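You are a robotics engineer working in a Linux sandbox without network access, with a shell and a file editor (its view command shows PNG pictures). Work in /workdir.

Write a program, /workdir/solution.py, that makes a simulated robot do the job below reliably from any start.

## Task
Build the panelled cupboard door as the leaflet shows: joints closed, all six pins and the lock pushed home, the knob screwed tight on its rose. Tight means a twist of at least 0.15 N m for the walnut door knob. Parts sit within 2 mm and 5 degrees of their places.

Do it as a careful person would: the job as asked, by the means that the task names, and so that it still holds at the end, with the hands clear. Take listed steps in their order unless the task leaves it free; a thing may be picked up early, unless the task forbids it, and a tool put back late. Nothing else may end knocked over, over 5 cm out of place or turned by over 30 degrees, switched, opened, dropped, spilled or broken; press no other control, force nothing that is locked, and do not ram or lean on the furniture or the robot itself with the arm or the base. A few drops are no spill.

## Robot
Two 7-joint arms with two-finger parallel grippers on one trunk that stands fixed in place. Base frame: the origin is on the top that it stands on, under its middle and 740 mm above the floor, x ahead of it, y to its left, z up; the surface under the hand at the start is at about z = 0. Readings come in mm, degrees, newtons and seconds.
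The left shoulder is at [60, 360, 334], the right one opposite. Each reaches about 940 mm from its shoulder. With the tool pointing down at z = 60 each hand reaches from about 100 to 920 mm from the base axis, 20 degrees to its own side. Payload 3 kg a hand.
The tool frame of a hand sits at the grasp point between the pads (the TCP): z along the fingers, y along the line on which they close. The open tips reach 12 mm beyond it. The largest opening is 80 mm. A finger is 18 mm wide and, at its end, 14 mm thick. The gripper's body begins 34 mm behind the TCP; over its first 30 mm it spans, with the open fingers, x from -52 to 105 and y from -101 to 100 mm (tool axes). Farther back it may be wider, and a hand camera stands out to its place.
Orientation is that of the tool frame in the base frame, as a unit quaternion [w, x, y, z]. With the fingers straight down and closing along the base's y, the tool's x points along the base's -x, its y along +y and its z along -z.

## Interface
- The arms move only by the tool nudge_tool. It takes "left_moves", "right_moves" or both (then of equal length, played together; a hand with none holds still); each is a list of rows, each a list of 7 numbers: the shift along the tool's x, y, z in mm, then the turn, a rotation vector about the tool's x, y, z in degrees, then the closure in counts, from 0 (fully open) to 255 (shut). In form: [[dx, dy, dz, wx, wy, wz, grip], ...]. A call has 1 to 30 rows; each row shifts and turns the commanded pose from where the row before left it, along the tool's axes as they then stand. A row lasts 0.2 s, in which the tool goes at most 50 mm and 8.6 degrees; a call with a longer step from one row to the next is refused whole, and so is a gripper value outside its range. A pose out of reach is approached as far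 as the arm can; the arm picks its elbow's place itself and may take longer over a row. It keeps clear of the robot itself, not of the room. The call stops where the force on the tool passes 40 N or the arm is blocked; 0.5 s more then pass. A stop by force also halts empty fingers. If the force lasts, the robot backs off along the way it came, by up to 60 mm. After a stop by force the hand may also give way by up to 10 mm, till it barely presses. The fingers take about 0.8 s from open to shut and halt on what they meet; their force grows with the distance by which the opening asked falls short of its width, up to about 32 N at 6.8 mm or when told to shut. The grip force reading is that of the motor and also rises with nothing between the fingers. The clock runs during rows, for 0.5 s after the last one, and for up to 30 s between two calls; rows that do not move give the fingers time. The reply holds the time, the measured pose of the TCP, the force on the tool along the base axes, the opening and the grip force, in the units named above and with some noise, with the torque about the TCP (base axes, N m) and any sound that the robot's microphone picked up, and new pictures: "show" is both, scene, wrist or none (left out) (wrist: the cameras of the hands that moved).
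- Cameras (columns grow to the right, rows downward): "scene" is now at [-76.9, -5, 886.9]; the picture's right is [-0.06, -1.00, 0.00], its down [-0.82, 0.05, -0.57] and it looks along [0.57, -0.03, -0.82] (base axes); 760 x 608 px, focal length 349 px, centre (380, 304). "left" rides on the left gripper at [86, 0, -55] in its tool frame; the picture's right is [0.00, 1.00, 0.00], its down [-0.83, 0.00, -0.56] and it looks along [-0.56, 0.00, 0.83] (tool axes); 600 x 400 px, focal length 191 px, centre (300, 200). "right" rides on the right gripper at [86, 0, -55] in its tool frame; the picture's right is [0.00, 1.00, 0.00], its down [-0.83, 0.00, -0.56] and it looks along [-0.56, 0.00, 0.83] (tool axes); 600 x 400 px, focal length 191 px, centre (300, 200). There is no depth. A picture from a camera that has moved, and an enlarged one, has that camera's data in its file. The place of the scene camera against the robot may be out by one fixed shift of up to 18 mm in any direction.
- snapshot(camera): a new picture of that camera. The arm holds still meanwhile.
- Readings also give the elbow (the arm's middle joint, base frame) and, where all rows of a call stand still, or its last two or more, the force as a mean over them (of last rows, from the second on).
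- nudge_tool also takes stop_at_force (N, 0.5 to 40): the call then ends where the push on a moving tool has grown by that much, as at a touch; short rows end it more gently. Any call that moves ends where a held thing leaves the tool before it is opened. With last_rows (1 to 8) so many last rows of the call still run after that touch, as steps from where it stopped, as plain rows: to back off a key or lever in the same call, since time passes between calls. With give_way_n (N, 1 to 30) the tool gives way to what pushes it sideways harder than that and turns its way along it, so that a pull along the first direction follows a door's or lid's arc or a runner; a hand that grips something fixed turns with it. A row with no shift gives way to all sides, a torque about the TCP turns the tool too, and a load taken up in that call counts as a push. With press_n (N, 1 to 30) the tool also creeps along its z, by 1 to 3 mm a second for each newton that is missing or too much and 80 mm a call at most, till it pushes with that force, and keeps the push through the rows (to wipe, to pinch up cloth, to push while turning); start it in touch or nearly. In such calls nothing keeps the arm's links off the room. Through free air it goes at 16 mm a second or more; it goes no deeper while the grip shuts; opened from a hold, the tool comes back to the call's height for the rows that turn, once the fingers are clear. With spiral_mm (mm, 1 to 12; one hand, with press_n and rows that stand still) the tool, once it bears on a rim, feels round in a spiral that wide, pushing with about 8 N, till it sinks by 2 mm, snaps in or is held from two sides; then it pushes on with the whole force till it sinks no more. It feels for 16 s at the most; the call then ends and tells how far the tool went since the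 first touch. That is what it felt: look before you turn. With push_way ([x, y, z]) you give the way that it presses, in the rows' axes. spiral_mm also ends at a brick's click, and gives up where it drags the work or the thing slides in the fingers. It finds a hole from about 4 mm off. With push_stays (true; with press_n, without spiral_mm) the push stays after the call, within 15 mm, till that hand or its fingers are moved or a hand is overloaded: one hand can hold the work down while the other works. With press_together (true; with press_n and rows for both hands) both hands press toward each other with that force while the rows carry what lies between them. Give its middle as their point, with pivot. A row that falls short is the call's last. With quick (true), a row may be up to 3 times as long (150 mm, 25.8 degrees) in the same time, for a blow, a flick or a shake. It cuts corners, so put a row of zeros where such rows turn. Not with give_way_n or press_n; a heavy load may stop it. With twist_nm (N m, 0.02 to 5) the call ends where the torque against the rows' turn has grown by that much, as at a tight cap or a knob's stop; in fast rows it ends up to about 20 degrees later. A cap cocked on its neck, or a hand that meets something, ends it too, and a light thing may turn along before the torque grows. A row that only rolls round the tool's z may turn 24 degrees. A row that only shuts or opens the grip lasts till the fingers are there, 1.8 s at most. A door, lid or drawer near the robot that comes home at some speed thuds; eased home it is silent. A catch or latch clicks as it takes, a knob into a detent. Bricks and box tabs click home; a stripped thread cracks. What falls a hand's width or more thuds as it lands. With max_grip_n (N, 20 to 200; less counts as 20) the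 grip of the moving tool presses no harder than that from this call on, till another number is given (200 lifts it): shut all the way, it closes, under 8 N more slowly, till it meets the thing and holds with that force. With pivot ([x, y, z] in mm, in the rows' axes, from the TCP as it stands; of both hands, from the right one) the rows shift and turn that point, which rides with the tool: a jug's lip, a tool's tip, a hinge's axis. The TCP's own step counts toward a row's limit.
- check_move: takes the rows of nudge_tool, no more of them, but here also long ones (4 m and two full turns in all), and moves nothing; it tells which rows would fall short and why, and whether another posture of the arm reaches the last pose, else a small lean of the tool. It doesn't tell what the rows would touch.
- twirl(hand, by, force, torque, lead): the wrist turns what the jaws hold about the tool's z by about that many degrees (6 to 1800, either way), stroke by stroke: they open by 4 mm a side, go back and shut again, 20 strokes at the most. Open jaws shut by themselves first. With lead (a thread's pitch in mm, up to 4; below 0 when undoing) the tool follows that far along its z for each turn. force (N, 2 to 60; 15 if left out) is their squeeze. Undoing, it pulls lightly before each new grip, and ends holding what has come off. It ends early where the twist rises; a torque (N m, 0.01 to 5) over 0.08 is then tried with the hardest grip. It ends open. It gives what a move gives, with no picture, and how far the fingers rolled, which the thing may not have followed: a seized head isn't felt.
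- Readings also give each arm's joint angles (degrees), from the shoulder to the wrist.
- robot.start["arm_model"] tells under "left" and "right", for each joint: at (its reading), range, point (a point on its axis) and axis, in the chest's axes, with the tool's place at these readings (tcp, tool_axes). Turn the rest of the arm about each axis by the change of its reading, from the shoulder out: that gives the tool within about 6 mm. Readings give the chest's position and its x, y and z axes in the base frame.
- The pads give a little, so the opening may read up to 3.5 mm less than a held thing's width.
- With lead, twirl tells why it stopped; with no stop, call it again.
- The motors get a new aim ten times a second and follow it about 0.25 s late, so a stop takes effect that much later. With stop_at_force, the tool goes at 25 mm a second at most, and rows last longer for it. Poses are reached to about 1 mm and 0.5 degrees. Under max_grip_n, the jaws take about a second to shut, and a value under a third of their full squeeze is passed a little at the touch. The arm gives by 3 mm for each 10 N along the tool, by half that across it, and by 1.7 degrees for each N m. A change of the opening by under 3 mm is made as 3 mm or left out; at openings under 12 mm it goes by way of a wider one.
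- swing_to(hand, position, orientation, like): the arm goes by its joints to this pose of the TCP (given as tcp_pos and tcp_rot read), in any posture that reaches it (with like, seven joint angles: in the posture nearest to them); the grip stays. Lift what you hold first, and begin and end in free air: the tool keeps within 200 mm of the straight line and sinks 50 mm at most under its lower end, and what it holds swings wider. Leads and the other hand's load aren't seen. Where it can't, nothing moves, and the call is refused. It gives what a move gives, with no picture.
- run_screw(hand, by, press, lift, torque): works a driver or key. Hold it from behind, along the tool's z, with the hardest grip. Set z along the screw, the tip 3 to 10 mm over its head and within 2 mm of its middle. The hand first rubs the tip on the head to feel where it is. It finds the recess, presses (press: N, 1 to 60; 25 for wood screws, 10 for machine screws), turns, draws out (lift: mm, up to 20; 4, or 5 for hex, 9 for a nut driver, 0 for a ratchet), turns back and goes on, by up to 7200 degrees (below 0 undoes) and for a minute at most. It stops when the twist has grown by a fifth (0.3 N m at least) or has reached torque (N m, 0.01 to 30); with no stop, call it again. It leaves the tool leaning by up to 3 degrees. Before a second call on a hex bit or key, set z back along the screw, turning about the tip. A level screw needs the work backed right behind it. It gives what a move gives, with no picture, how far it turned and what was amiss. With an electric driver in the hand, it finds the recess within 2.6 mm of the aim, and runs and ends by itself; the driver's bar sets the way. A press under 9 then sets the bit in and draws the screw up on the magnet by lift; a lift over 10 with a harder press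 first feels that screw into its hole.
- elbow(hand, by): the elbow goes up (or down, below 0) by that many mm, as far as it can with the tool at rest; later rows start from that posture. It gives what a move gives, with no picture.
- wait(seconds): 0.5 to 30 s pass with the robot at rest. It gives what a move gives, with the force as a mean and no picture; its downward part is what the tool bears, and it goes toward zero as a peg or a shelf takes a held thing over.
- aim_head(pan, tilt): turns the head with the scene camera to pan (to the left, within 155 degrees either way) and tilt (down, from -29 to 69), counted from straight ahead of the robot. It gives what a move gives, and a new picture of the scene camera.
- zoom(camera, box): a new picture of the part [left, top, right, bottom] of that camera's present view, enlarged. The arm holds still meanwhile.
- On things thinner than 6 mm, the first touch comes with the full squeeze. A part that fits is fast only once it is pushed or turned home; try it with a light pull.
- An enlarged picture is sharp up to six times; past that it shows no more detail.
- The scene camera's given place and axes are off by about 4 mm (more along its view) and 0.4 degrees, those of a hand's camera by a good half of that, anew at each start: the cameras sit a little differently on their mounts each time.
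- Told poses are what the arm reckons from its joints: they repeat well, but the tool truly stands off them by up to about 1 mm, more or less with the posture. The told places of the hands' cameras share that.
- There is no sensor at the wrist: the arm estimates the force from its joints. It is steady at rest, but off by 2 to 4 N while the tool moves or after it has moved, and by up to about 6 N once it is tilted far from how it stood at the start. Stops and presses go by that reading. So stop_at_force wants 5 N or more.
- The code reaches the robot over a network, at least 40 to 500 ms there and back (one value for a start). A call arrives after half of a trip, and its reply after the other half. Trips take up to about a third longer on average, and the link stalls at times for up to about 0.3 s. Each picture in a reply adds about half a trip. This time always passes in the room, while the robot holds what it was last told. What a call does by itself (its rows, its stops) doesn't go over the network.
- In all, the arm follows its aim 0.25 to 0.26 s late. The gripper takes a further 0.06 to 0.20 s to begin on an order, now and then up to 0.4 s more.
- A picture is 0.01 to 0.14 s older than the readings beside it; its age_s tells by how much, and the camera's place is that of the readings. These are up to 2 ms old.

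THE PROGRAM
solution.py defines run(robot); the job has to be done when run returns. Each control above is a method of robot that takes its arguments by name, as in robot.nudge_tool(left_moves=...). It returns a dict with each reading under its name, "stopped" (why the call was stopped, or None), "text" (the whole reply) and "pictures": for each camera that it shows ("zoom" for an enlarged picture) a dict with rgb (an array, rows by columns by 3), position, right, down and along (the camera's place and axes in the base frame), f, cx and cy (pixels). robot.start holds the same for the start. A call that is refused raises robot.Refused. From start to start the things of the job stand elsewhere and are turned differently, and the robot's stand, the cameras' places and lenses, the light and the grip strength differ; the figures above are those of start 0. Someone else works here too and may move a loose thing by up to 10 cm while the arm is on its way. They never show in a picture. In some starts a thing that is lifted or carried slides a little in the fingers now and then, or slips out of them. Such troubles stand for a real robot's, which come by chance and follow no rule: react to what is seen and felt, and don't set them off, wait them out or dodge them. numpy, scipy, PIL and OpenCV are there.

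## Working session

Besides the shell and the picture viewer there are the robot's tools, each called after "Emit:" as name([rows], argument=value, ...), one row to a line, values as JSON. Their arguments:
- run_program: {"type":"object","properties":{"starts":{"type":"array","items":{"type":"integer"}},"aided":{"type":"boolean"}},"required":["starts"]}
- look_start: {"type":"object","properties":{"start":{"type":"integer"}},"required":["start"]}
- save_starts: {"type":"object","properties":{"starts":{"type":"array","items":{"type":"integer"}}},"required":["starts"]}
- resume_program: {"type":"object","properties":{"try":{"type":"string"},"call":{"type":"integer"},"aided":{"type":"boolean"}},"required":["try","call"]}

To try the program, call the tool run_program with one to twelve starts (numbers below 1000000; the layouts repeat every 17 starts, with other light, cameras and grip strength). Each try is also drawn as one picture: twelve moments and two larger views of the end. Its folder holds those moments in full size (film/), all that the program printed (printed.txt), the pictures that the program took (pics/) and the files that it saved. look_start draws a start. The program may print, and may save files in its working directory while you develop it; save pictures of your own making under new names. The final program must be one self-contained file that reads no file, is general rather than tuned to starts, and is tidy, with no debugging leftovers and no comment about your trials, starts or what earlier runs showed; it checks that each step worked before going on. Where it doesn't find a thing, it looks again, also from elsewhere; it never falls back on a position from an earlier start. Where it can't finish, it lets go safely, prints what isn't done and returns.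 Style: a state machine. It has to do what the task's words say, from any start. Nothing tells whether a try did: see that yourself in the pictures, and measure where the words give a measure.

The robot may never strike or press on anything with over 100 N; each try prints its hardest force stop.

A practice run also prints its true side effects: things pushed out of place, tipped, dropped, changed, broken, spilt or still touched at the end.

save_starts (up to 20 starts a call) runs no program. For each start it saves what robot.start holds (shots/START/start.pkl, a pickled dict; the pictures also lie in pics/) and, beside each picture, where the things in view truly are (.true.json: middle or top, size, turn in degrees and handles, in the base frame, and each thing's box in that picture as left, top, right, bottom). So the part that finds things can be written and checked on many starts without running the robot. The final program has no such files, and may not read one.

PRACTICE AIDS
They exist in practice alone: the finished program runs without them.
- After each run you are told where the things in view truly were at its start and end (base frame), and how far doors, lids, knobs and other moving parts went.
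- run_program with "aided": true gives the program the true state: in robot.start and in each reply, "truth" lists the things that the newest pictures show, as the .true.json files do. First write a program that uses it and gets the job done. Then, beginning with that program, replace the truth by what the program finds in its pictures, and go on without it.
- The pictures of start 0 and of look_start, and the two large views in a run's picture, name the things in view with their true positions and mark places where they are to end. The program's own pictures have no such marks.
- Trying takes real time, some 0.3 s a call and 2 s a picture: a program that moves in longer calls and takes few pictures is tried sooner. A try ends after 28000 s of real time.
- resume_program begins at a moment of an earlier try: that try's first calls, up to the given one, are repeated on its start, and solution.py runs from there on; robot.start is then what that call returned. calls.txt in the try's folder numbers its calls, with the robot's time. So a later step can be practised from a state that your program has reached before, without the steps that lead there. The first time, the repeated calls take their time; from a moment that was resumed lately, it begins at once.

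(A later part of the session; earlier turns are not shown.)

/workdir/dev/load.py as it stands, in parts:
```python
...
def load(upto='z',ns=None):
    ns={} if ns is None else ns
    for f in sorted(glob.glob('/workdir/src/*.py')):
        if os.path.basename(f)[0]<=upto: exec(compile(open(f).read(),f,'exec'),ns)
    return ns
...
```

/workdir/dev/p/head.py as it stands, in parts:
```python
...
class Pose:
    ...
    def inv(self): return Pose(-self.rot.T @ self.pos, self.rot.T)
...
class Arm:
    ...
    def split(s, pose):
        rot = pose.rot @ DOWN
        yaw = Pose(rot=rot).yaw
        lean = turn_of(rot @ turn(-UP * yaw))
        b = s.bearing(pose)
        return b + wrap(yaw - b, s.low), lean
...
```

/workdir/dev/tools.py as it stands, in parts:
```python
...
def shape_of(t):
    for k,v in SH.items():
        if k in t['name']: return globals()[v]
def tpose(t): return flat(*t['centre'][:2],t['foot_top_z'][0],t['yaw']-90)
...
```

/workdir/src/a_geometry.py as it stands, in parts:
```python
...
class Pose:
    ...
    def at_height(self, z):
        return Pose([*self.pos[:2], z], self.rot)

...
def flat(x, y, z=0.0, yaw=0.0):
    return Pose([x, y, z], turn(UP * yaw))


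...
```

```bash
cd /workdir && cat src/c_vision.py dev/load.py dev/tools.py
```

```text
# ---------------------------------------------------------------------------
# Vision: shapes are searched for in a top view and then fitted to edges
# ---------------------------------------------------------------------------

CAMERA_MOUNT = Pose([86, 0, -55], np.array([[0, 1, 0], [-0.827, 0, -0.563], [-0.563, 0, 0.827]]).T)

# How far brightness, yellowness and redness may vary over one part.
TINT_SPREAD = {"oak": (0.7, 0.22, 0.2), "walnut": (1.0, 0.25, 0.25), "red": (1.2, 0.5, 0.5), "brass": (1.4, 0.5, 0.35)}


def tint(rgb):
    """Logarithmic brightness, yellowness and redness."""
    r, g, b = np.moveaxis(np.log(rgb + 12), -1, 0)
    return np.stack([(r + g + b) / 3, (r + g) / 2 - b, r - g], axis=-1)


def finger_solids(opening):
    """The two fingers as convex pieces in the tool frame."""
    half = opening / 2
    pad = box(span(9), (half, half + 14), (-9, 12.2))
    arm = np.vstack([rectangle(span(10), (half + 4, half + 17), -9), rectangle(span(11), (half + 10, half + 31), -34)])
    return [piece * [1, side, 1] for piece in (pad, arm) for side in (1, -1)]


class View:
    """A picture with its camera; `opening` is given for a hand's camera."""

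    def __init__(self, picture, correction, opening=None):
        self.told = Pose(picture["position"], np.array([picture["right"], picture["down"], picture["along"]]).T)
        self.pose = self.told @ correction
        self.focal, self.centre = picture["f"], np.array([picture["cx"], picture["cy"]]) - 0.5
        self.rgb = cv2.GaussianBlur(np.asarray(picture["rgb"], np.float32)[..., :3], (0, 0), 0.8)
        self.open = np.zeros(self.rgb.shape[:2], np.uint8)
        self.open[3:-3, 3:-3] = 1
        if opening is not None:
            self.open[max(0, int(self.centre[1] + 0.84 * self.focal)):] = 0
            hand = self.told @ CAMERA_MOUNT.inv
            self.open &= ~self.mask([hand @ piece for piece in finger_solids(opening)]) & 1

    def project(self, points):
        local = self.pose.inv @ points
        return self.centre + self.focal * local[..., :2] / np.maximum(local[..., 2:], 1.0)

    def rays(self, pixels):
        flat_rays = (pixels - self.centre) / self.focal
        return unit(np.concatenate([flat_rays, np.ones_like(flat_rays[..., :1])], axis=-1) @ self.pose.rot.T)

    def on_plane(self, pixels, z):
        rays = self.rays(pixels)
        return self.pose.pos + rays * (z - self.pose.pos[2]) / np.minimum(rays[..., 2:], -0.05)

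    def scale(self, point):
        """Pixels to the millimetre at a point."""
        return self.focal / max((self.pose.inv @ point)[2], 20.0)

    def mask(self, solids):
        mask = np.zeros(self.rgb.shape[:2], np.uint8)
        for solid in solids:
            pixels = np.clip(self.project(solid), -4000, 4000)
            cv2.fillConvexPoly(mask, cv2.convexHull(np.round(pixels * 8).astype(np.int32)), 1, shift=3)
        return mask

    def sees(self, pixels):
        return lookup(self.open, pixels, cv2.INTER_NEAREST) > 0


def lookup(image, pixels, mode=cv2.INTER_LINEAR):
    """Values of an image at an array of pixel positions; zero outside it."""
    grid = np.clip(pixels, -9999, 9999).astype(np.float32).reshape(pixels.shape[0], -1, 2)
    return cv2.remap(image, grid[..., 0], grid[..., 1], mode).reshape(pixels.shape[:-1] + image.shape[2:])


def silhouette(view, shape, pose):
    """Points and tangents, in the part's frame, of the outline that a view has of it."""
    points, tangents = [], []
    for solid in shape.solids:
        pixels = view.project(pose @ solid).astype(np.float32)
        hull = loop(solid[cv2.convexHull(pixels, clockwise=True, returnPoints=False)[:, 0]])
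        steps = np.diff(hull, axis=0)
        counts = np.maximum(1, length(steps) // 1.5).astype(int)
        shares = np.concatenate([(np.arange(count) + 0.5) / count for count in counts])[:, None]
        points.append(np.repeat(hull[:-1], counts, axis=0) + shares * np.repeat(steps, counts, axis=0))
        tangents.append(np.repeat(unit(steps), counts, axis=0))
    points, tangents = np.vstack(points), np.vstack(tangents)
    pixels, normals = image_normals(view, pose, points, tangents)
    outer = lookup(view.mask([pose @ solid for solid in shape.solids]), pixels + 2 * normals, cv2.INTER_NEAREST) == 0
    return points[outer], tangents[outer]


def image_normals(view, pose, points, tangents):
    pixels = view.project(pose @ points)
    along = unit(view.project(pose @ (points + 0.1 * tangents)) - pixels)
    return pixels, along[:, ::-1] * [-1, 1]


@dataclass
class Edges:
    """Model points, each with the plane through the camera in which its edge was found."""
    view: View
    points: np.ndarray
    planes: np.ndarray
    strength: np.ndarray
    colour: np.ndarray

    def gaps(self, pose):
        return np.sum(self.planes * (pose @ self.points - self.view.pose.pos), axis=1)


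def find_edges(view, shape, pose, reach):
    """Look for each visible edge of the shape within `reach` mm of where `pose` puts it."""
    points, tangents = shape.points, shape.tangents
    if angle_between(pose.axis, view.pose.pos - pose.pos) > 78:
        points, tangents = points[:0], tangents[:0]
    if shape.round:
        points, tangents = (np.vstack(pair) for pair in zip((points, tangents), silhouette(view, shape, pose)))
    if len(points) < 8:
        return None
    pixels, normals = image_normals(view, pose, points, tangents)
    seen = view.sees(pixels)
    if seen.sum() < 8:
        return None
    points, pixels, normals = points[seen], pixels[seen], normals[seen]
    scale = view.scale(pose @ shape.middle)
    limit = max(2, int(reach * scale + 0.5))
    steps = np.arange(-limit - 4, limit + 5)
    across, along = normals[:, None] * steps[:, None], normals[:, None, ::-1] * [1, -1]
    profile = np.mean([lookup(view.rgb, pixels[:, None] + across + side * along) for side in (-1.2, 0, 1.2)], axis=0)
    change = length(profile[:, 2:] - profile[:, :-2])
    before, here, after = change[:, 2:-4], change[:, 3:-3], change[:, 4:-2]
    inside, outside = tint(profile[:, 1:-7]), tint(profile[:, 7:-1])
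    colour = np.median(tint(lookup(view.rgb, pixels - normals * (2 + min(reach, 3) * scale))), axis=0)
    likeness = np.exp(-0.5 * length((inside - colour) / TINT_SPREAD[shape.material]) ** 2)
    contrast = length((inside - outside) * [1, 2, 2])
    merit = (here >= before) * (here > after) * likeness * contrast ** 2 / (contrast ** 2 + 0.2 ** 2)
    offsets = steps[4:-4]
    best = (np.arange(len(points)), np.argmax(merit * (here + 8) ** 0.5 * np.exp(-0.5 * (offsets / limit) ** 2), axis=1))
    bend = np.minimum(before[best] + after[best] - 2 * here[best], -1e-6)
    shift = offsets[best[1]] + np.clip(0.5 * (before[best] - after[best]) / bend, -0.5, 0.5)
    found = pixels + normals * shift[:, None]
    planes = unit(np.cross(view.rays(found - along[:, 0]), view.rays(found + along[:, 0])))
    return Edges(view, points, planes, merit[best], colour)


@dataclass
class Fit:
    """A fitted pose and the share of the shape's visible edges that were found there."""
    pose: Pose
    support: float = 0.0
    edges: list = field(default_factory=list)


def fit(views, shape, start, spread, reaches=(3, 3, 2, 1.2, 0.8), axes=np.eye(3)):
    """Fit a pose to the edges. `spread` says how far it may shift along and turn about `axes`."""
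    pose, edges = start, []
    origin = start @ shape.middle
    for reach in reaches:
        edges = [found for found in (find_edges(view, shape, pose, reach) for view in views) if found]
        if not edges:
            return Fit(pose)
        for _ in range(3):
            middle = pose @ shape.middle
            drift = np.r_[(middle - origin) @ axes, turn_of(pose.rot @ start.rot.T) @ axes]
            rows, targets = [np.diag(1 / np.array(spread, float))], [-drift / spread]
            for found in edges:
                gaps, noise = found.gaps(pose), 0.3 + 0.7 / found.view.scale(middle)
                weights = np.sqrt(found.strength / (1 + (gaps / max(0.4 * reach, noise)) ** 2) ** 2) / (2 * noise)
                levers = np.radians(np.cross(pose @ found.points - middle, found.planes))
                rows.append(np.hstack([found.planes @ axes, levers @ axes]) * weights[:, None])
                targets.append(-gaps * weights)
            step = np.linalg.lstsq(np.vstack(rows), np.concatenate(targets), rcond=None)[0]
            rot = turn(axes @ step[3:]) @ pose.rot
            pose = Pose(middle + axes @ step[:3] - rot @ shape.middle, rot)
    hits = [(np.abs(found.gaps(pose)) < 0.3 + 0.7 / found.view.scale(pose.pos)) * np.minimum(found.strength / 0.4, 1)
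            for found in edges]
    return Fit(pose, float(np.concatenate(hits).mean()), edges)


def camera_correction(fits, start):
    """How a hand's camera truly sits, from fits of one level, unmoved part seen from several sides."""
    def misfit(x):
        pose, correction = flat(*x[6:8], start.pos[2], x[8]), twist(x[:6])
        gaps = [x[:3] / 3, x[3:6] / 0.4]
        for found in (found for one in fits for found in one.edges):
            local = (found.view.told @ correction).inv @ pose @ found.points
            gaps.append(np.sum(found.planes @ found.view.pose.rot * local, axis=1) * np.sqrt(found.strength))
        return np.concatenate(gaps)

    x = least_squares(misfit, np.r_[np.zeros(6), start.pos[:2], start.yaw], loss="soft_l1", f_scale=0.5).x
    return twist(x[:6]), flat(*x[6:8], start.pos[2], x[8])
import glob,pickle,sys,os
sys.path.insert(0,'/workdir/dev')
def load(upto='z',ns=None):
    ns={} if ns is None else ns
    for f in sorted(glob.glob('/workdir/src/*.py')):
        if os.path.basename(f)[0]<=upto: exec(compile(open(f).read(),f,'exec'),ns)
    return ns
def things(t): return t['things'] if isinstance(t,dict) else t
from load import *
load('c',globals())
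from PIL import Image
SH={'top door':'TOP_RAIL','narrow door':'NARROW_RAIL','wide door':'WIDE_RAIL','closing':'CLOSING','hanging':'HANGING','walnut panel':'PANEL','pin':'PIN','rose':'ROSE','lock':'LOCK','door knob':'KNOB'}
def shape_of(t):
    for k,v in SH.items():
        if k in t['name']: return globals()[v]
def tpose(t): return flat(*t['centre'][:2],t['foot_top_z'][0],t['yaw']-90)
def draw(view,items,scale=1.0):
    im=cv2.resize(np.clip(view.rgb,0,255).astype(np.uint8),None,fx=scale,fy=scale,interpolation=cv2.INTER_CUBIC)
    for shape,f in items:
        for e in f.edges:
            if e.view is not view: continue
            uv=(view.project(f.pose@e.points)+.5)*scale-.5; g=np.abs(e.gaps(f.pose))<0.3+0.7/view.scale(f.pose.pos)
            for p,ok,s in zip(uv,g,e.strength):
                cv2.circle(im,tuple(np.round(p*8).astype(int).tolist()),8,(0,255,0) if ok and s>.3 else ((255,255,0) if ok else (255,0,255)),-1,cv2.LINE_AA,3)
    return im
def sheet(ims,out,cols=3,labels=None):
    h=max(i.shape[0] for i in ims); w=max(i.shape[1] for i in ims)
    W=np.zeros((h*((len(ims)+cols-1)//cols),w*cols,3),np.uint8)
    for k,i in enumerate(ims):
        i=i.copy()
        if labels: cv2.putText(i,labels[k],(4,14),0,.45,(255,255,0),1,cv2.LINE_AA)
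        W[k//cols*h:k//cols*h+i.shape[0],k%cols*w:k%cols*w+i.shape[1]]=i
    Image.fromarray(W).save(out)
FREE=(6,6,6,5,5,8)
def calib(P,hand,names=('rail','stile'),skip=()):
    """dev calibration against the true places"""
    corr=Pose()
    for it in range(2):
        data=[]
        for i,p in enumerate(P):
            if p['hand']!=hand or 'held' in p['name'] or i in skip: continue
            v=View(p['pic'],corr,p.get('w',80))
            for t in things(p['truth']):
                s=shape_of(t)
                if s is None or t['tilt'] or not any(n in t['name'] for n in names): continue
                T=tpose(t)
                if v.sees(v.project(T@s.points)).mean()<.7 or v.scale(T.pos)<1 or angle_between(v.pose.pos-T.pos,UP)>55: continue
                f=fit([v],s,T,FREE,reaches=(5,4,3,2,1.2,.8))
                if f.support>.6: data.append((t['name']+str(t['centre']),T,f))
        keys=sorted({d[0] for d in data}); T0={d[0]:d[1] for d in data}
        def mis(x):
            c=twist(x[:6]); out=[x[:3]/30,x[3:6]/4,x[6:]*3]
            for k,T,f in data:
                j=6+3*keys.index(k); Q=T0[k]@flat(x[j],x[j+1],0,x[j+2])
                for e in f.edges:
                    out.append(np.sum(e.planes@e.view.pose.rot*((e.view.told@c).inv@Q@e.points),axis=1)*np.sqrt(e.strength))
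            return np.concatenate(out)
        r=least_squares(mis,np.zeros(6+3*len(keys)),loss='soft_l1',f_scale=.5)
        corr=twist(r.x[:6])
    print(hand,'n',len(data),'corr',np.round(r.x[:6],2),'med',np.median(np.abs(r.fun)).round(3))
    return corr
```

```bash
cd /workdir && cat dev/p/head.py dev/p/probe1.py; cat dev/sheet2.py
```

```text
import numpy as np, pickle, time
from scipy.spatial.transform import Rotation

UP = np.array([0.0, 0.0, 1.0])
DOWN = np.diag([-1.0, 1.0, -1.0])
def turn(vector): return Rotation.from_rotvec(np.asarray(vector, float), degrees=True).as_matrix()
def turn_of(rot): return Rotation.from_matrix(rot).as_rotvec(degrees=True)
def wrap(a, low=-180.0): return (a - low) % 360.0 + low
class Pose:
    def __init__(self, pos=(0, 0, 0), rot=None):
        self.pos = np.array(pos, float); self.rot = np.eye(3) if rot is None else rot
    def __matmul__(self, o):
        if isinstance(o, Pose): return Pose(self.pos + self.rot @ o.pos, self.rot @ o.rot)
        return self.pos + np.asarray(o, float) @ self.rot.T
    @property
    def inv(self): return Pose(-self.rot.T @ self.pos, self.rot.T)
    def moved(self, d): return Pose(self.pos + d, self.rot)
    def at_height(self, z): return Pose([*self.pos[:2], z], self.rot)
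    @property
    def yaw(self): return np.degrees(np.arctan2(self.rot[1,0]-self.rot[0,1], self.rot[0,0]+self.rot[1,1]))
def flat(x, y, z=0.0, yaw=0.0): return Pose([x, y, z], turn(UP * yaw))
def tool(x, y, z, yaw=0.0, tilt=0.0): return Pose([x, y, z], turn(UP * yaw) @ turn([0, -tilt, 0]) @ DOWN)
MOUNT = Pose([86, 0, -55], np.array([[0, 1, 0], [-.827, 0, -.563], [-.563, 0, .827]]).T)
PICS=[]
class Arm:
    def __init__(s, robot, side):
        s.robot, s.side, s.reply, s.count = robot, side, robot.start, 0
        s.shoulder = np.array([60.0, 360.0 if side == 'left' else -360.0])
        s.low = -225.0 if side == 'left' else -135.0
        s.aim = s.pose
    def read(s, n): return s.reply[f'{s.side}_{n}']
    @property
    def pose(s):
        w, x, y, z = s.read('tcp_rot'); return Pose(s.read('tcp_pos'), Rotation.from_quat([x, y, z, w]).as_matrix())
    def bearing(s, pose):
        d = pose.pos[:2] - s.shoulder; return np.degrees(np.arctan2(d[1], d[0]))
    def split(s, pose):
        rot = pose.rot @ DOWN
        yaw = Pose(rot=rot).yaw
        lean = turn_of(rot @ turn(-UP * yaw))
        b = s.bearing(pose)
        return b + wrap(yaw - b, s.low), lean
    def margin(s, pose):
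        return 180 - abs(s.split(pose)[0] - s.bearing(pose) - s.low - 180) - 16
    def rows(s, a, b, step):
        (ya, la), (yb, lb) = s.split(a), s.split(b)
        n = int(max(1, np.ceil(np.linalg.norm(b.pos - a.pos) / step), np.ceil((abs(yb - ya) + np.linalg.norm(lb - la)) / 8)))
        out, last = [], a
        for t in np.arange(1, n + 1) / n:
            now = Pose(a.pos + t * (b.pos - a.pos), turn(la + t * (lb - la)) @ turn(UP * (ya + t * (yb - ya))) @ DOWN)
            d = last.inv @ now
            out.append([*map(float, d.pos), *map(float, turn_of(d.rot)), s.count]); last = now
        return out
    def log(s, tag):
        r=s.reply;h=s.side
        extra=[l for l in r['text'].split('\n') if not l.startswith(('stops so','left_','right_','clock','chest','head','left joints','right joints'))]
        e=s.pose.pos-s.aim.pos
        print(f"{tag:10s}",h[0],r[h+'_tcp_pos'],'e',np.round(e,1),'a',np.round(turn_of(s.pose.rot@s.aim.rot.T),1),'F',r[h+'_ft_force'],'T',r[h+'_ft_torque'],'w',r[h+'_gripper_width'],r[h+'_gripper_force'],'q',np.round(r[h+'_joint angles']).astype(int),' | '.join(extra)[:300])
    def send(s, rows, **k): s.reply = s.robot.nudge_tool(**{s.side + '_moves': rows}, **k)
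    def move(s, goal, step=40, tag='move', **k):
        start = s.pose; rows = s.rows(start, goal, step)
        for i in range(0, len(rows), 30):
            s.send(rows[i:i+30], **k)
            if s.reply['stopped']: break
        stop = s.reply['stopped']; s.aim = goal
        s.log(tag)
        if stop: s.aim = s.pose
        return stop
    def by(s, d, **k): return s.move(s.aim.moved(np.array(d, float)), **k)
    def grip(s, w, **k):
        s.count = int(np.clip(round(255 * (1 - w / 80)), 0, 255)); s.send([[0] * 6 + [s.count]], **k); s.log('grip')
    def rest(s, n=2, tag='rest', **k):
        s.send([[0] * 6 + [s.count]] * n, **k); s.log(tag)
    def travel(s, goal, z, step=40):
        if s.aim.pos[2] < z - 1: s.move(s.aim.at_height(z), step, 'up')
        s.move(goal.at_height(max(z, goal.pos[2])), step, 'over')
        if goal.pos[2] < z - 1: s.move(goal, step, 'down')
    def zoom(s, P, size, name):
        d = (s.pose @ MOUNT).inv @ np.array(P, float)
        u, v = 300 + 190.6 * d[0] / d[2], 200 + 190.6 * d[1] / d[2]
        w = np.clip(190.6 * size / d[2], 100, 600); h = w * 2 / 3
        l, t = np.clip(u - w / 2, 0, 600 - w), np.clip(v - h / 2, 0, 400 - h)
        r = s.robot.zoom(camera=s.side, box=[int(l), int(t), int(l + w), int(t + h)])
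        PICS.append(dict(name=name, hand=s.side, pic=r['pictures']['zoom'], pose=(s.pose.pos, s.pose.rot), w=s.read('gripper_width'), truth=r.get('truth')))
        pickle.dump(PICS, open('pics.pkl', 'wb'))
        return r
def things(r):
    t=r['truth']; return t['things'] if isinstance(t,dict) else t
def find(r,name,near):
    c=[t for t in things(r) if name in t['name']]
    return min(c,key=lambda t:np.linalg.norm(np.array(t['centre'][:2])-np.array(near[:2]))) if c else None
def tp(t): return flat(*t['centre'][:2],t['foot_top_z'][0],t['yaw']-90)
def run(robot):
    t0=time.time()
    A={h:Arm(robot,h) for h in('left','right')}
    PARK={'left':tool(420,480,300),'right':tool(420,-480,300)}
    r=robot.zoom(camera='scene',box=[130,130,630,530])
    T0=things(r)
    b=find(r,'kit board',[0,0]); D=flat(*b['centre'][:2],0,b['yaw']-90)@flat(-111,0)
    for h in A: A[h].move(PARK[h])
    cur=[None]
    def use(h):
        if cur[0] and cur[0]!=h: A[cur[0]].travel(PARK[cur[0]],200)
        cur[0]=h; return A[h]
    def pick(a,name,near,w,grips,goal,z,size=300):
        for k in range(4):
            t=find({'truth':T0},name,near) if k==0 else t
            P=tp(t)
            g=max(grips,key=lambda g:min(a.margin(P@g),a.margin(goal@g)))
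            a.grip(min(80,w+10))
            a.travel((P@g).at_height(135),135)
            a.rest()
            t=find(a.zoom(P@[0,0,20],size,name+' hover'),name,P.pos); P=tp(t); print(t)
            a.move((P@g).moved(UP*25))
            a.move((P@g),15,stop_at_force=8)
            a.grip(0)
            a.move(a.aim.at_height(z),20)
            if a.read('gripper_width')>w-4:
                a.move((goal@g).at_height(z),25,'carry')
                a.rest()
                if a.read('gripper_width')>w-4:
                    a.zoom(a.aim.pos,size if size<200 else 600,name+' held')
                    return g
            print('SLIP',name)
            a.grip(60); a.move(a.aim.at_height(150))
            t=find(a.zoom(a.aim.pos*[1,1,0],2000,name+' lost'),name,a.aim.pos); print(t)
        raise SystemError
    X=D.rot[:,0]
    for i,(name,w,Y) in enumerate((('narrow door',32,-5),('top door',40,-89),('wide door',50,84))):
        a=use('right'); goal=D@flat(94,Y,9)
        g=pick(a,name,[0,0],w,[tool(0,0,15,0),tool(0,0,15,180)],goal,75)
        a.move((goal@g).moved(UP*12),20); a.rest()
        a.move((goal@g).moved(-UP*3),5,'set',stop_at_force=6)
        a.grip(w+8); a.move(goal@g); a.grip(0)
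        a.by(-X*40,step=5,tag='slide',stop_at_force=6); a.rest(3)
        if i==0:
            a.by(X*5,step=2,tag='pull',stop_at_force=6); a.rest(3)
            a.by(-X*10,step=2,tag='slide',stop_at_force=8); a.rest(3)
        a.grip(w+8); a.by(UP*110); a.rest(); print(find(a.zoom(D@[62,Y,29],330,name+' in'),name,[0,0]))
    pans=[t for t in T0 if 'panel' in t['name']]
    for t,Y in zip(pans,(-45,35)):
        a=use('left'); goal=D@flat(158,Y,9)
        gs=[]
        P=tp(t)
        best=max([(f,y) for f in(0,180) for y in(0,180)],key=lambda c:min(a.margin(P@flat(0,0,0,c[0])@tool(15,0,16,c[1])),a.margin(goal@tool(15,0,16,c[1]))))
        goal=goal@flat(0,0,0,-best[0])
        g=pick(a,'panel',t['centre'],59,[flat(0,0,0,best[0])@tool(15,0,16,best[1])],goal,75)
        a.move((goal@g).moved(UP*12),20); a.rest()
        a.move((goal@g).moved(-UP*3),5,'set',stop_at_force=6)
        a.grip(68); a.move(goal@g); a.grip(0)
        a.by(-X*50,step=5,tag='slide',stop_at_force=6); a.rest(3)
        a.grip(68); a.by(UP*30); a.grip(20)
        a.move(D@tool(192,Y,54,best[1])); a.move(D@tool(192,Y,25,best[1]),10,stop_at_force=6)
        a.move(D@tool(112,Y,25,best[1]),5,'push',stop_at_force=6); a.rest(3)
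        a.by(X*6); a.by(UP*110); a.rest(); print(find(a.zoom(D@[62,Y,29],330,'panel in'),'panel',D@[62,Y,29]))
    a=use('right'); goal=D@flat(155,0,9)
    g=pick(a,'closing',[0,0],38,[tool(0,17,15,90),tool(0,17,15,-90)],goal,75,400)
    a.move((goal@g).moved(UP*12),20); a.rest()
    a.move((goal@g).moved(-UP*3),5,'set',stop_at_force=6)
    a.grip(46); a.by(UP*60); a.grip(80)
    a.travel(D@tool(190,0,150,0),150); a.rest()
    print(find(a.zoom(D@[100,0,29],380,'stile set'),'closing',[0,0]))
    a.move(D@tool(190,0,50,0)); a.move(D@tool(190,0,26,0),10,stop_at_force=6)
    a.move(D@tool(146,0,26,0),4,'push',stop_at_force=6); a.rest(3)
    a.by(X*6); a.travel(D@tool(150,0,150,0),150); a.rest()
    print(find(a.zoom(D@[62,0,29],380,'closed'),'closing',[0,0]))
    pins=[t for t in T0 if 'pin' in t['name']]
    holes=[(x,y) for x in(6,118) for y in(-89,-5,84)]
    a=use('left')
    for i,(t,hl) in enumerate(zip(pins,holes)):
        P=flat(*t['centre'][:2],12,D.yaw); goal=D@flat(*hl,12)
        yaw=-180 if hl[0]<50 else -90
        t['yaw']=D.yaw+90
        a.grip(20); a.travel(P@tool(0,0,60,yaw),85); a.rest()
        if i in(0,3): a.zoom(P@[0,0,30],200,'pin hover')
        a.move(P@tool(0,0,34,yaw),10,stop_at_force=8); a.grip(0); a.by(UP*50,step=15)
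        g=tool(0,0,34,yaw)
        a.move((goal@g).moved(UP*50),25,'carry'); a.move((goal@g).moved(UP*21),15); a.rest()
        if a.read('gripper_width')<4: print('SLIP pin',i); a.by(UP*80); a.zoom(a.aim.pos*[1,1,0],2000,'pin lost'); continue
        if i in(0,3): a.zoom(a.aim.pos-UP*15,90,'pin held')
        a.move((goal@g).moved(-UP*5),4,'insert',stop_at_force=8); a.rest(3)
        if i in (0,3):
            a.by(UP*4,step=1,tag='pull',stop_at_force=6); a.rest(3)
            a.by(-UP*20,step=2,tag='insert',stop_at_force=25); a.rest(3)
            a.by(UP*4,step=1,tag='pull'); a.rest(3)
            a.by(-UP*20,step=2,tag='insert',stop_at_force=8); a.rest(3)
        a.grip(20); a.by(UP*30)
    for name,w,gz,gl,hz,yaw in(('rose',28,10,(127,-47,29),16,-180),('lock',21,28,(127,40,12),21,-180),('knob',28,26,(127,-47,33),12,-180)):
        t=find({'truth':T0},name,[0,0]); t['yaw']=D.yaw+90
        goal=D@flat(*gl); g=tool(0,0,gz,yaw)
        for k in range(3):
            P=flat(*t['centre'][:2],t['foot_top_z'][0],D.yaw)
            a.grip(w+10); a.travel((P@g).moved(UP*60),100); a.rest()
            t=find(a.zoom(P@[0,0,15],120,name+' hover'),name,P.pos); print(t)
            P=flat(*t['centre'][:2],t['foot_top_z'][0],D.yaw)
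            a.move((P@g).moved(UP*25)); a.move(P@g,10,stop_at_force=8); a.grip(0); a.move(a.aim.at_height(62+gz),15)
            if a.read('gripper_width')>w-4: break
            print('SLIP',name)
        a.move((goal@g).at_height(62+gz),25,'carry'); a.move((goal@g).moved(UP*hz),10); a.rest()
        a.zoom(a.aim.pos-UP*15,110,name+' held')
        a.move((goal@g).moved(-UP*4),2,'insert',stop_at_force=7); a.rest(3)
        a.zoom(a.aim.pos-UP*15,110,name+' touched')
        if name=='lock':
            a.by(-UP*30,step=2,tag='insert',stop_at_force=15); a.rest(3)
            a.by(-UP*30,step=2,tag='insert',stop_at_force=28); a.rest(3)
            a.by(UP*4,step=1,tag='pull'); a.rest(3)
            a.by(-UP*20,step=2,tag='insert',stop_at_force=15); a.rest(3)
        if name=='knob':
            for k in range(4):
                a.reply=robot.twirl(hand=a.side,by=1800,force=15,torque=0.25,lead=0.8); a.log('twirl'); a.aim=a.pose
                a.zoom(a.aim.pos-UP*15,110,name+' twirled')
                if 'stopped' in a.reply['text']: break
        a.grip(w+10); a.move(a.aim.at_height(100)); a.rest(); print(find(a.zoom(goal@[0,0,10],130,name+' in'),name,[0,0]))
    a.travel(D@tool(150,0,170,0),150); a.rest(); a.zoom(D@[62,0,29],380,'done')
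    a.travel(PARK['left'],200)
    print('time',time.time()-t0)
    for i in range(12): print('.'*200)
import sys,pickle
from PIL import Image,ImageDraw
# usage: out.png scale run:name|idx ...
ims=[]; sc=float(sys.argv[2])
for a in sys.argv[3:]:
    run,sel=a.split(':')
    P=pickle.load(open(f'runs/{run}/pics.pkl','rb'))
    for s in sel.split(','):
        for i,p in enumerate(P):
            if (s.isdigit() and int(s)==i) or (not s.isdigit() and s.replace('_',' ') in p['name']): ims.append((f"{run} {i} {p['name']}",p['pic']['rgb']))
w,h=int(600*sc),int(400*sc); cols=max(1,min(len(ims),1800//w))
W=Image.new('RGB',(w*cols,h*((len(ims)+cols-1)//cols)))
for k,(n,rgb) in enumerate(ims):
    im=Image.fromarray(rgb).resize((w,h),Image.LANCZOS); ImageDraw.Draw(im).text((5,5),n,fill=(255,255,0))
    W.paste(im,((k%cols)*w,(k//cols)*h))
W.save(sys.argv[1])
```

View /workdir/tmp/all.png

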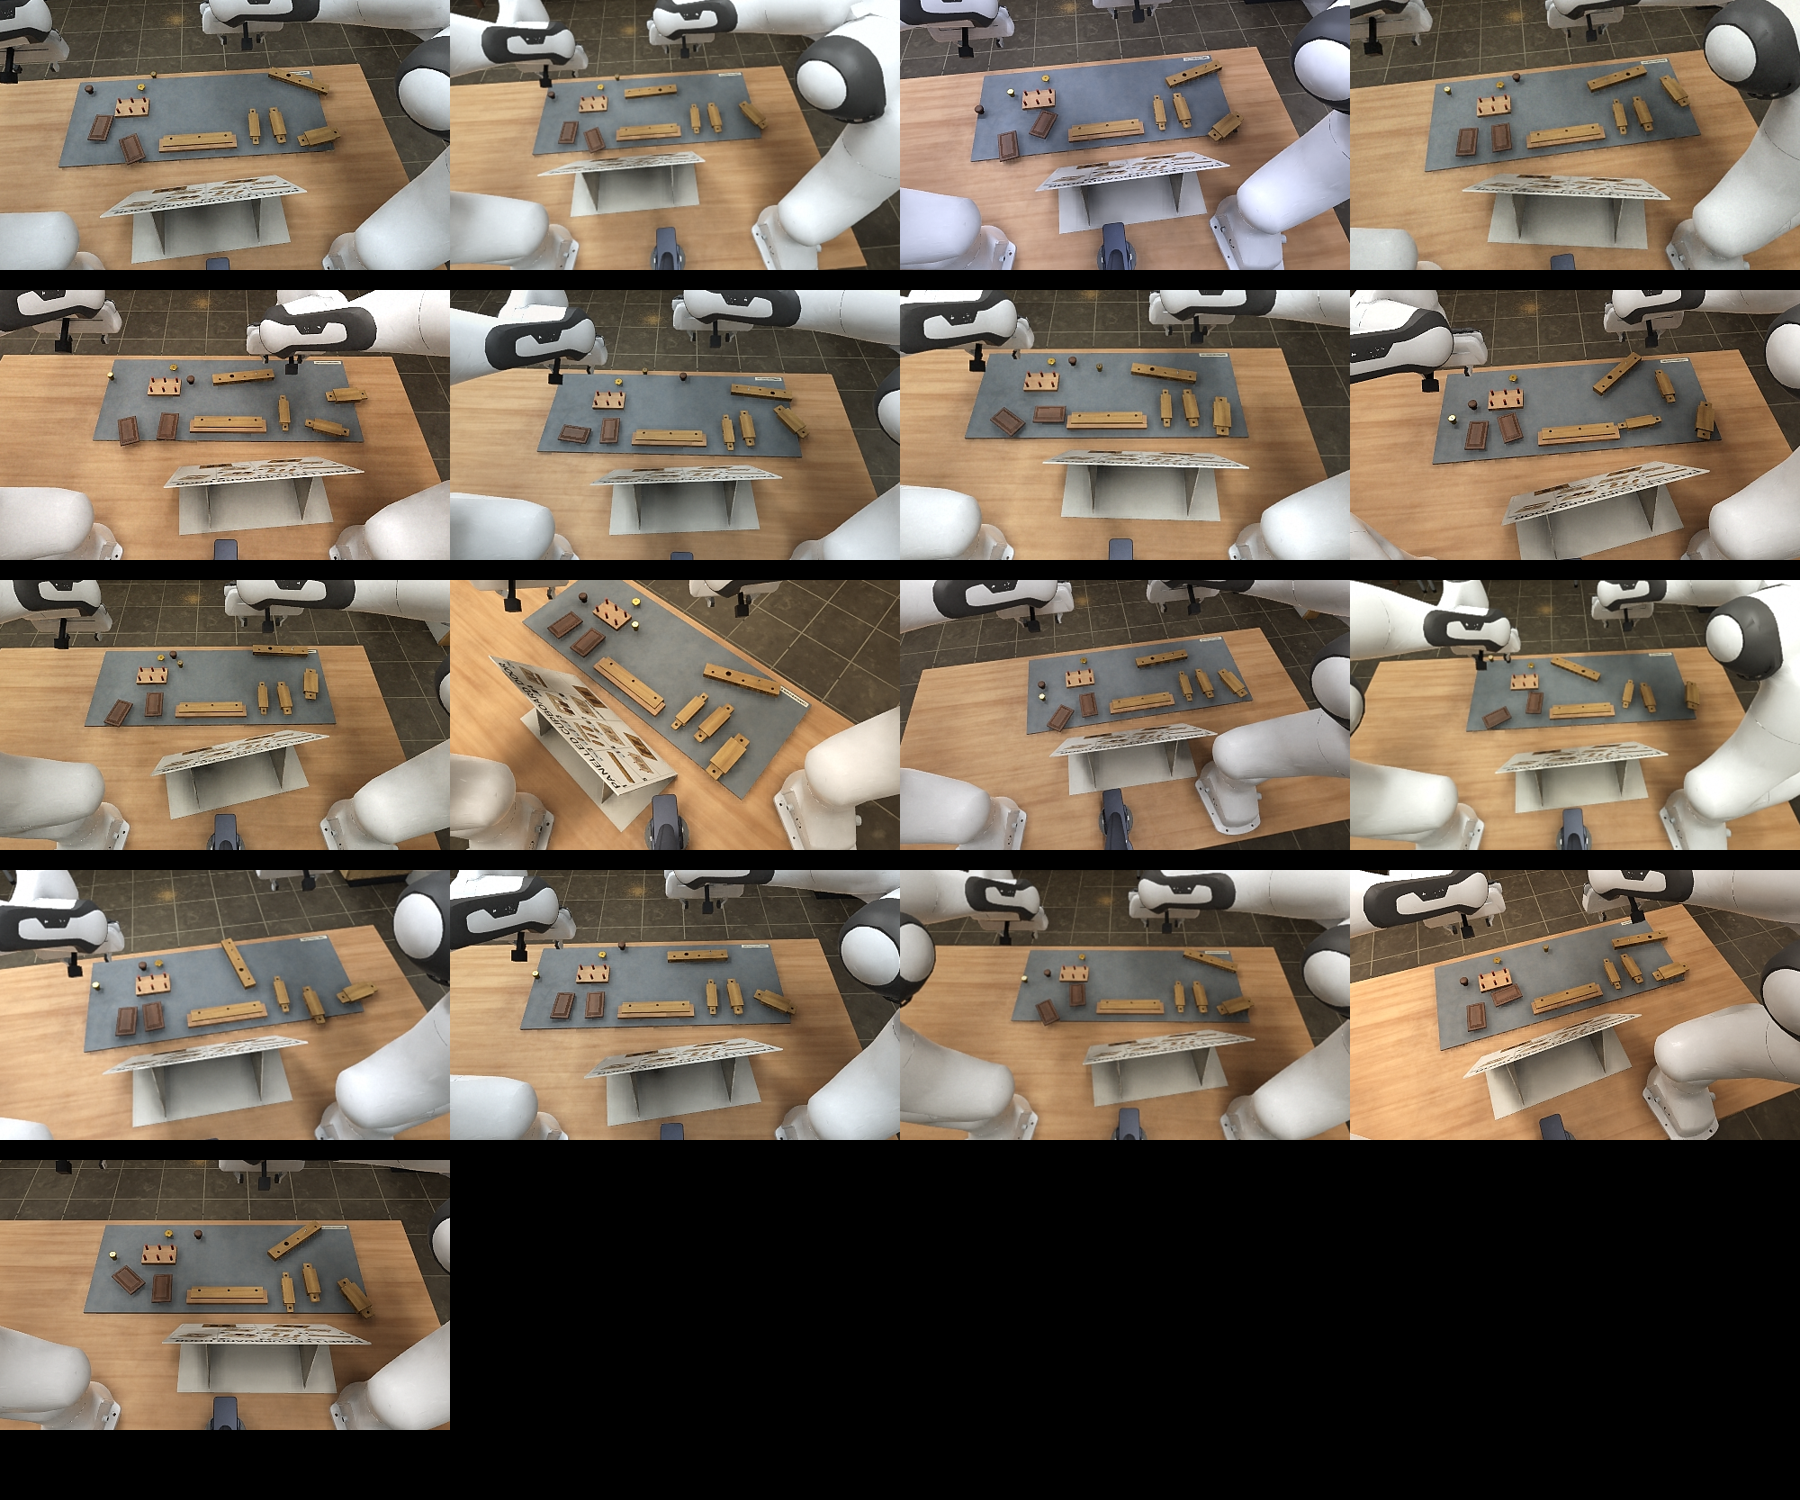

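View /workdir/start0/pics/000_scene.png

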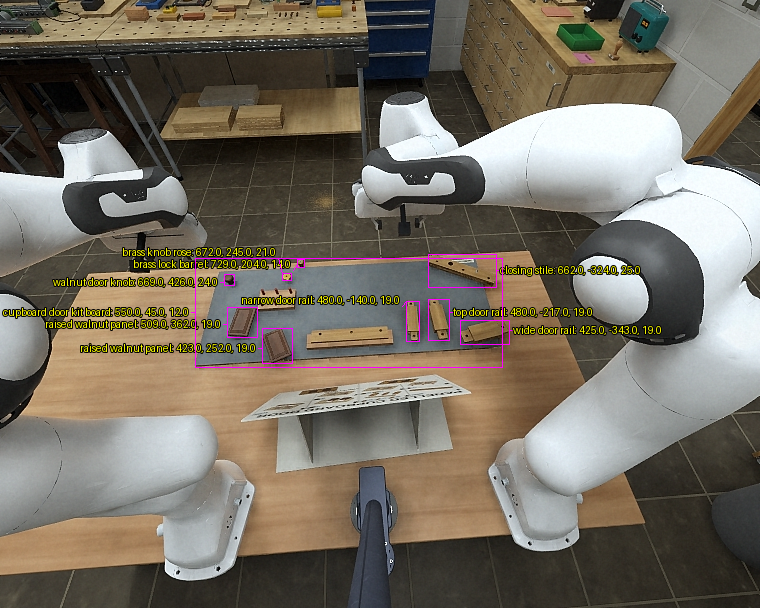

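```bash
cd /workdir && ls shots/0 shots/0/pics && cat shots/0/pics/*scene.true.json | head -c 5000; echo; cat shots/0/pics/*scene.json; ls shots; ls runs/011_start22 runs/011_start22/pics | head -60
```

```text
shots/0:
pics
start.pkl

shots/0/pics:
000_left.json
000_left.png
000_left.true.json
000_right.json
000_right.png
000_right.true.json
000_scene.json
000_scene.png
000_scene.true.json
{"time_s": 0.0, "things": [{"name": "top door rail", "centre": [480.0, -217.0, 19.0], "size": [40.0, 138.0, 20.0], "yaw": -87.0, "tilt": 0, "foot_top_z": [9.0, 29.0], "box": [428, 299, 449, 340]}, {"name": "narrow door rail", "centre": [480.0, -140.0, 19.0], "size": [32.0, 138.0, 20.0], "yaw": 88.0, "tilt": 0, "foot_top_z": [9.0, 29.0], "box": [406, 301, 419, 341]}, {"name": "wide door rail", "centre": [425.0, -343.0, 19.0], "size": [50.0, 138.0, 20.0], "yaw": -169.0, "tilt": 0, "foot_top_z": [9.0, 29.0], "box": [460, 320, 509, 344]}, {"name": "raised walnut panel", "centre": [423.0, 252.0, 19.0], "size": [59.0, 97.0, 20.0], "yaw": -67.0, "tilt": 0, "foot_top_z": [9.0, 29.0], "box": [262, 328, 292, 363]}, {"name": "raised walnut panel", "centre": [509.0, 362.0, 19.0], "size": [59.0, 97.0, 20.0], "yaw": 82.0, "tilt": 0, "foot_top_z": [9.0, 29.0], "box": [227, 307, 257, 337]}, {"name": "closing stile", "centre": [662.0, -324.0, 25.0], "size": [218.0, 38.0, 32.0], "yaw": 62.0, "tilt": 0, "foot_top_z": [9.0, 41.0], "box": [428, 254, 496, 287]}, {"name": "red joint pin", "centre": [562.0, 225.0, 29.0], "size": [8.0, 8.0, 34.0], "yaw": 90.0, "tilt": 0, "foot_top_z": [12.0, 46.0]}, {"name": "red joint pin", "centre": [562.0, 267.0, 29.0], "size": [8.0, 8.0, 34.0], "yaw": 90.0, "tilt": 0, "foot_top_z": [12.0, 46.0]}, {"name": "red joint pin", "centre": [562.0, 309.0, 29.0], "size": [8.0, 8.0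, 34.0], "yaw": 90.0, "tilt": 0, "foot_top_z": [12.0, 46.0]}, {"name": "red joint pin", "centre": [604.0, 225.0, 29.0], "size": [8.0, 8.0, 34.0], "yaw": 90.0, "tilt": 0, "foot_top_z": [12.0, 46.0]}, {"name": "red joint pin", "centre": [604.0, 267.0, 29.0], "size": [8.0, 8.0, 34.0], "yaw": 90.0, "tilt": 0, "foot_top_z": [12.0, 46.0]}, {"name": "red joint pin", "centre": [604.0, 309.0, 29.0], "size": [8.0, 8.0, 34.0], "yaw": 90.0, "tilt": 0, "foot_top_z": [12.0, 46.0]}, {"name": "brass lock barrel", "centre": [729.0, 204.0, 14.0], "size": [21.0, 21.0, 27.0], "yaw": -127.0, "tilt": 0, "foot_top_z": [0.0, 27.0], "box": [297, 259, 304, 267]}, {"name": "brass knob rose", "centre": [672.0, 245.0, 21.0], "size": [28.0, 28.0, 4.0], "yaw": 90.0, "tilt": 0, "foot_top_z": [19.0, 23.0], "box": [282, 273, 291, 280]}, {"name": "walnut door knob", "centre": [669.0, 426.0, 24.0], "size": [28.0, 28.0, 30.0], "yaw": 119.0, "tilt": 0, "foot_top_z": [9.0, 39.0], "box": [224, 274, 234, 285]}, {"name": "cupboard door kit board", "centre": [550.0, 45.0, 12.0], "size": [860.0, 340.0, 24.0], "yaw": 90.0, "tilt": 0, "foot_top_z": [0.0, 24.0], "box": [195, 258, 502, 367]}]}
{"position": [-76.9, -5.0, 886.9], "right": [-0.0609, -0.9981, 0.0], "down": [-0.8171, 0.0498, -0.5743], "along": [0.5733, -0.0349, -0.8186], "f": 349.3, "cx": 380.0, "cy": 304.0, "age_s": 0.016}0
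1
10
11
12
13
14
15
16
2
3
4
5
6
7
8
9
runs/011_start22:
calls.txt
film
film.png
pics
pics.pkl
printed.txt
solution.py

runs/011_start22/pics:
000_left.json
000_left.png
000_right.json
000_right.png
000_scene.json
000_scene.png
001_zoom.json
001_zoom.png
009_zoom.json
009_zoom.png
018_zoom.json
018_zoom.png
038_zoom.json
038_zoom.png
043_zoom.json
043_zoom.png
052_zoom.json
052_zoom.png
067_zoom.json
067_zoom.png
072_zoom.json
072_zoom.png
081_zoom.json
081_zoom.png
095_zoom.json
095_zoom.png
103_zoom.json
103_zoom.png
111_zoom.json
111_zoom.png
133_zoom.json
133_zoom.png
138_zoom.json
138_zoom.png
146_zoom.json
146_zoom.png
167_zoom.json
167_zoom.png
174_zoom.json
174_zoom.png
182_zoom.json
182_zoom.png
193_zoom.json
193_zoom.png
203_zoom.json
203_zoom.png
210_zoom.json
210_zoom.png
218_zoom.json
218_zoom.png
```

```bash
cd /workdir && grep -rn -i -E "fall|short|reach" runs/00[2-6]*/printed.txt | cut -c1-420 | awk 'NR%7==1' | head -14; grep -n "check_move" -r runs/*/solution.py | head -5; cat runs/011_start22/pics/001_zoom.json; python3 -c "
from PIL import Image; print(Image.open('runs/011_start22/pics/001_zoom.png').size)"; sed -n 1,12p runs/011_start22/printed.txt | cut -c1-260
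```

```text
runs/006_start13/printed.txt:154:{'stopped': None, 'text': 'right hand would fall short: row 1 (row 1: joint 7 at its end (1 is at the shoulder); short by 0.0 mm and 81.0 degrees; another posture of the arm reaches the last pose)', 'right hand would fall short': 'row 1 (row 1: joint 7 at its end (1 is at the shoulder); short by 0.0 mm and 81.0 degrees; another posture of the arm reaches the last pose)', 'truth': [{'n
runs/006_start13/solution.py:82:    print(robot.check_move(right_moves=[[0,0,0,0,0,300,0]]))
runs/006_start13/solution.py:83:    print(robot.check_move(right_moves=[[-600,0,0,0,0,0,0]]))
runs/006_start13/solution.py:84:    print(robot.check_move(right_moves=[[10,0,0,0,0,0,0]]))
{"position": [-77.0, 6.7, 887.0], "right": [0.0802, -0.9968, 0.0], "down": [-0.8153, -0.0656, -0.5753], "along": [0.5734, 0.0461, -0.818], "f": 463.3, "cx": 380.0, "cy": 264.5, "age_s": 0.021}(760, 608)
move       l [419.6, 479.8, 300.2] e [-0.4 -0.2  0.2] a [-0.1 -0.2  0. ] F [0.9, -1.7, 0.5] T [0.29, 0.11, 0.09] w 80.0 0.1 q [-14 -28  -4 152  -2  56 -17] 
move       r [420.6, -479.2, 299.7] e [ 0.6  0.8 -0.3] a [0. 0. 0.] F [1.6, 0.5, 1.3] T [-0.24, -0.02, -0.06] w 80.0 0.0 q [ -1 -29 -17 151 -10  57 -10] 
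grip       r [419.7, -480.2, 300.0] e [-0.3 -0.2  0. ] a [0. 0. 0.] F [-0.4, -0.8, 0.8] T [-0.1, -0.17, 0.0] w 42.0 0.0 q [ -1 -29 -17 151 -10  57 -11] 
over       r [461.9, -151.5, 135.8] e [ 0.9 -0.5  0.8] a [ 0.1  0.1 -0. ] F [-1.2, -0.7, 0.9] T [0.09, -0.2, 0.02] w 42.0 0.1 q [ 19   5   8 147  -1  28  25] 
rest       r [461.7, -150.5, 134.6] e [ 0.7  0.5 -0.4] a [ 0.1  0.1 -0. ] F [-1.0, -2.7, 0.4] T [0.37, -0.13, 0.15] w 42.0 0.0 q [ 20   5   8 146  -1  28  25] 
{'name': 'narrow door rail', 'centre': [461.0, -151.0, 19.0], 'size': [32.0, 138.0, 20.0], 'yaw': -87.0, 'tilt': 0, 'foot_top_z': [9.0, 29.0]}
move       r [460.4, -151.6, 49.5] e [-0.6 -0.6  0.5] a [ 0.  -0.1 -0. ] F [-0.4, -2.3, 2.5] T [0.17, -0.22, -0.03] w 42.0 0.0 q [ 21  19   5 145  -6  15  29] 
move       r [461.6, -151.3, 23.7] e [ 0.6 -0.3 -0.3] a [ 0.  -0.1  0.1] F [0.5, 0.0, 1.7] T [0.02, 0.09, 0.02] w 42.0 0.1 q [ 22  24   4 144  -8  12  30] 
grip       r [461.6, -150.9, 23.7] e [ 0.6  0.1 -0.3] a [ 0.  -0.2 -0. ] F [0.3, -1.7, 2.6] T [0.19, 0.19, 0.01] w 31.2 28.6 q [ 22  24   4 144  -8  12  30] 
move       r [460.9, -150.8, 75.4] e [-0.1  0.2  0.4] a [ 0.1  0.1 -0. ] F [-1.1, -1.9, -1.3] T [0.09, -0.31, -0.05] w 31.2 27.8 q [ 20  15   6 146  -5  19  28] 
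carry      r [532.8, 40.3, 74.3] e [-0.2  0.3 -0.7] a [-0.3  0.1 -0.2] F [-1.5, -2.8, 0.3] T [0.17, -0.3, -0.06] w 31.2 28.3 q [   5   42   37  109  -37   42 -116] 
rest       r [532.7, 40.3, 74.1] e [-0.3  0.3 -0.9] a [-0.3  0.1  0.3] F [-1.3, -3.7, -0.3] T [0.38, -0.22, -0.14] w 31.2 27.4 q [   5   42   37  109  -37   42 -116] 
```

```bash
cd /workdir && cat > dev/t5.py <<'E'
from tools import *
import json
for n in range(17):
    T=json.load(open(f'shots/{n}/pics/000_scene.true.json'))['things']
    b=[t for t in T if 'board' in t['name']]; h=[t for t in T if 'hanging' in t['name']]
    D=(flat(*b[0]['centre'][:2],0,b[0]['yaw']-90)@flat(-111,0)) if b else tpose(h[0]).at_height(0)
    s=f"{n:2d} D{D.pos[:2].round().astype(int)}{D.yaw:4.0f} "
    for t in T:
        if any(k in t['name'] for k in('pin','board','hanging','rose')): continue
        P=D.inv@tpose(t); s+=f"{t['name'].split()[-1][:2] if 'rail' not in t['name'] else t['name'][:2]}({P.pos[0]:.0f},{P.pos[1]:.0f},{P.yaw:.0f}) " if shape_of(t).round==False else f"{t['name'].split()[1][:2]}({P.pos[0]:.0f},{P.pos[1]:.0f}) "
    print(s)
E
python3 dev/t5.py
```

```text
 0 D[439  45]   0 to(41,-262,-177) na(41,-185,-2) wi(-14,-388,101) pa(-16,207,-157) pa(70,317,-8) st(223,-369,-28) lo(290,159) do(230,381) 
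 1 D[439  45]   0 to(41,-262,-177) na(41,-185,-2) wi(40,-418,-152) pa(-22,204,21) pa(19,305,-4) st(190,-14,-177) lo(277,130) do(201,399) 
 2 D[389  -5]   0 to(41,-262,-177) na(41,-185,-2) wi(-38,-394,-59) pa(42,203,-26) pa(-24,313,-170) st(189,-341,16) lo(177,317) do(120,418) 
 3 D[439 -55]   0 to(41,-262,-177) na(41,-185,-2) wi(117,-397,-164) pa(19,200,3) pa(19,305,-4) st(201,-213,-167) lo(228,377) do(253,141) 
 4 D[439  -5]   0 to(-16,-317,74) na(41,-185,-2) wi(111,-406,95) pa(-13,193,178) pa(-30,318,17) st(189,-54,7) lo(186,418) do(171,132) 
 5 D[439  45]   0 to(41,-262,-177) na(22,-196,-177) wi(71,-416,34) pa(19,200,3) pa(2,316,-98) st(193,-331,173) lo(291,105) do(260,-44) 
 6 D[439  45]   0 to(41,-262,-177) na(41,-185,-2) wi(11,-356,173) pa(18,180,-90) pa(-8,306,-127) st(179,-187,-11) lo(200,31) do(229,125) 
 7 D[439 -55]   0 to(152,-305,4) na(16,-192,96) wi(8,-395,-22) pa(37,207,16) pa(19,305,-4) st(221,-158,41) lo(77,382) do(128,325) 
 8 D[439  45]   0 to(41,-262,-177) na(41,-185,-2) wi(102,-367,-11) pa(19,200,3) pa(-15,318,-19) st(265,-273,-4) lo(196,120) do(243,151) 
 9 D[413  75] -45 to(57,-256,-4) na(42,-185,-2) wi(6,-339,177) pa(20,200,3) pa(20,305,-4) st(213,-235,22) lo(156,128) do(132,342) 
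10 D[ 389 -155]   0 to(41,-262,-177) na(41,-185,-2) wi(24,-372,19) pa(19,200,3) pa(-20,305,145) st(189,-125,4) lo(74,368) do(132,371) 
11 D[439 -55]   0 to(41,-262,-177) na(62,-188,-19) wi(41,-439,-18) pa(42,179,-6) pa(-15,319,118) st(202,13,149) lo(275,372) do(267,299) 
12 D[ 439 -105]   0 to(-16,-274,2) na(41,-185,-2) wi(6,-430,-77) pa(23,225,-175) pa(19,305,-4) st(191,-69,102) lo(161,403) do(223,253) 
13 D[439  45]   0 to(41,-262,-177) na(41,-185,-2) wi(14,-392,-120) pa(19,200,3) pa(19,305,-4) st(217,-149,1) lo(141,418) do(270,130) 
14 D[439  -5]   0 to(41,-262,-177) na(41,-185,-2) wi(1,-387,-72) pa(46,199,7) pa(-29,300,30) st(216,-331,-23) lo(111,411) do(142,327) 
15 D[ 439 -155]   0 to(41,-262,-177) na(41,-185,-2) wi(-17,-393,-86) pa(70,195,98) pa(19,305,-4) st(159,-351,175) lo(227,12) do(168,326) 
16 D[389  -5]   0 to(41,-262,-177) na(6,-186,0) wi(-14,-389,-154) pa(19,200,3) pa(49,309,-133) st(205,-231,38) lo(135,370) do(224,98) 
```

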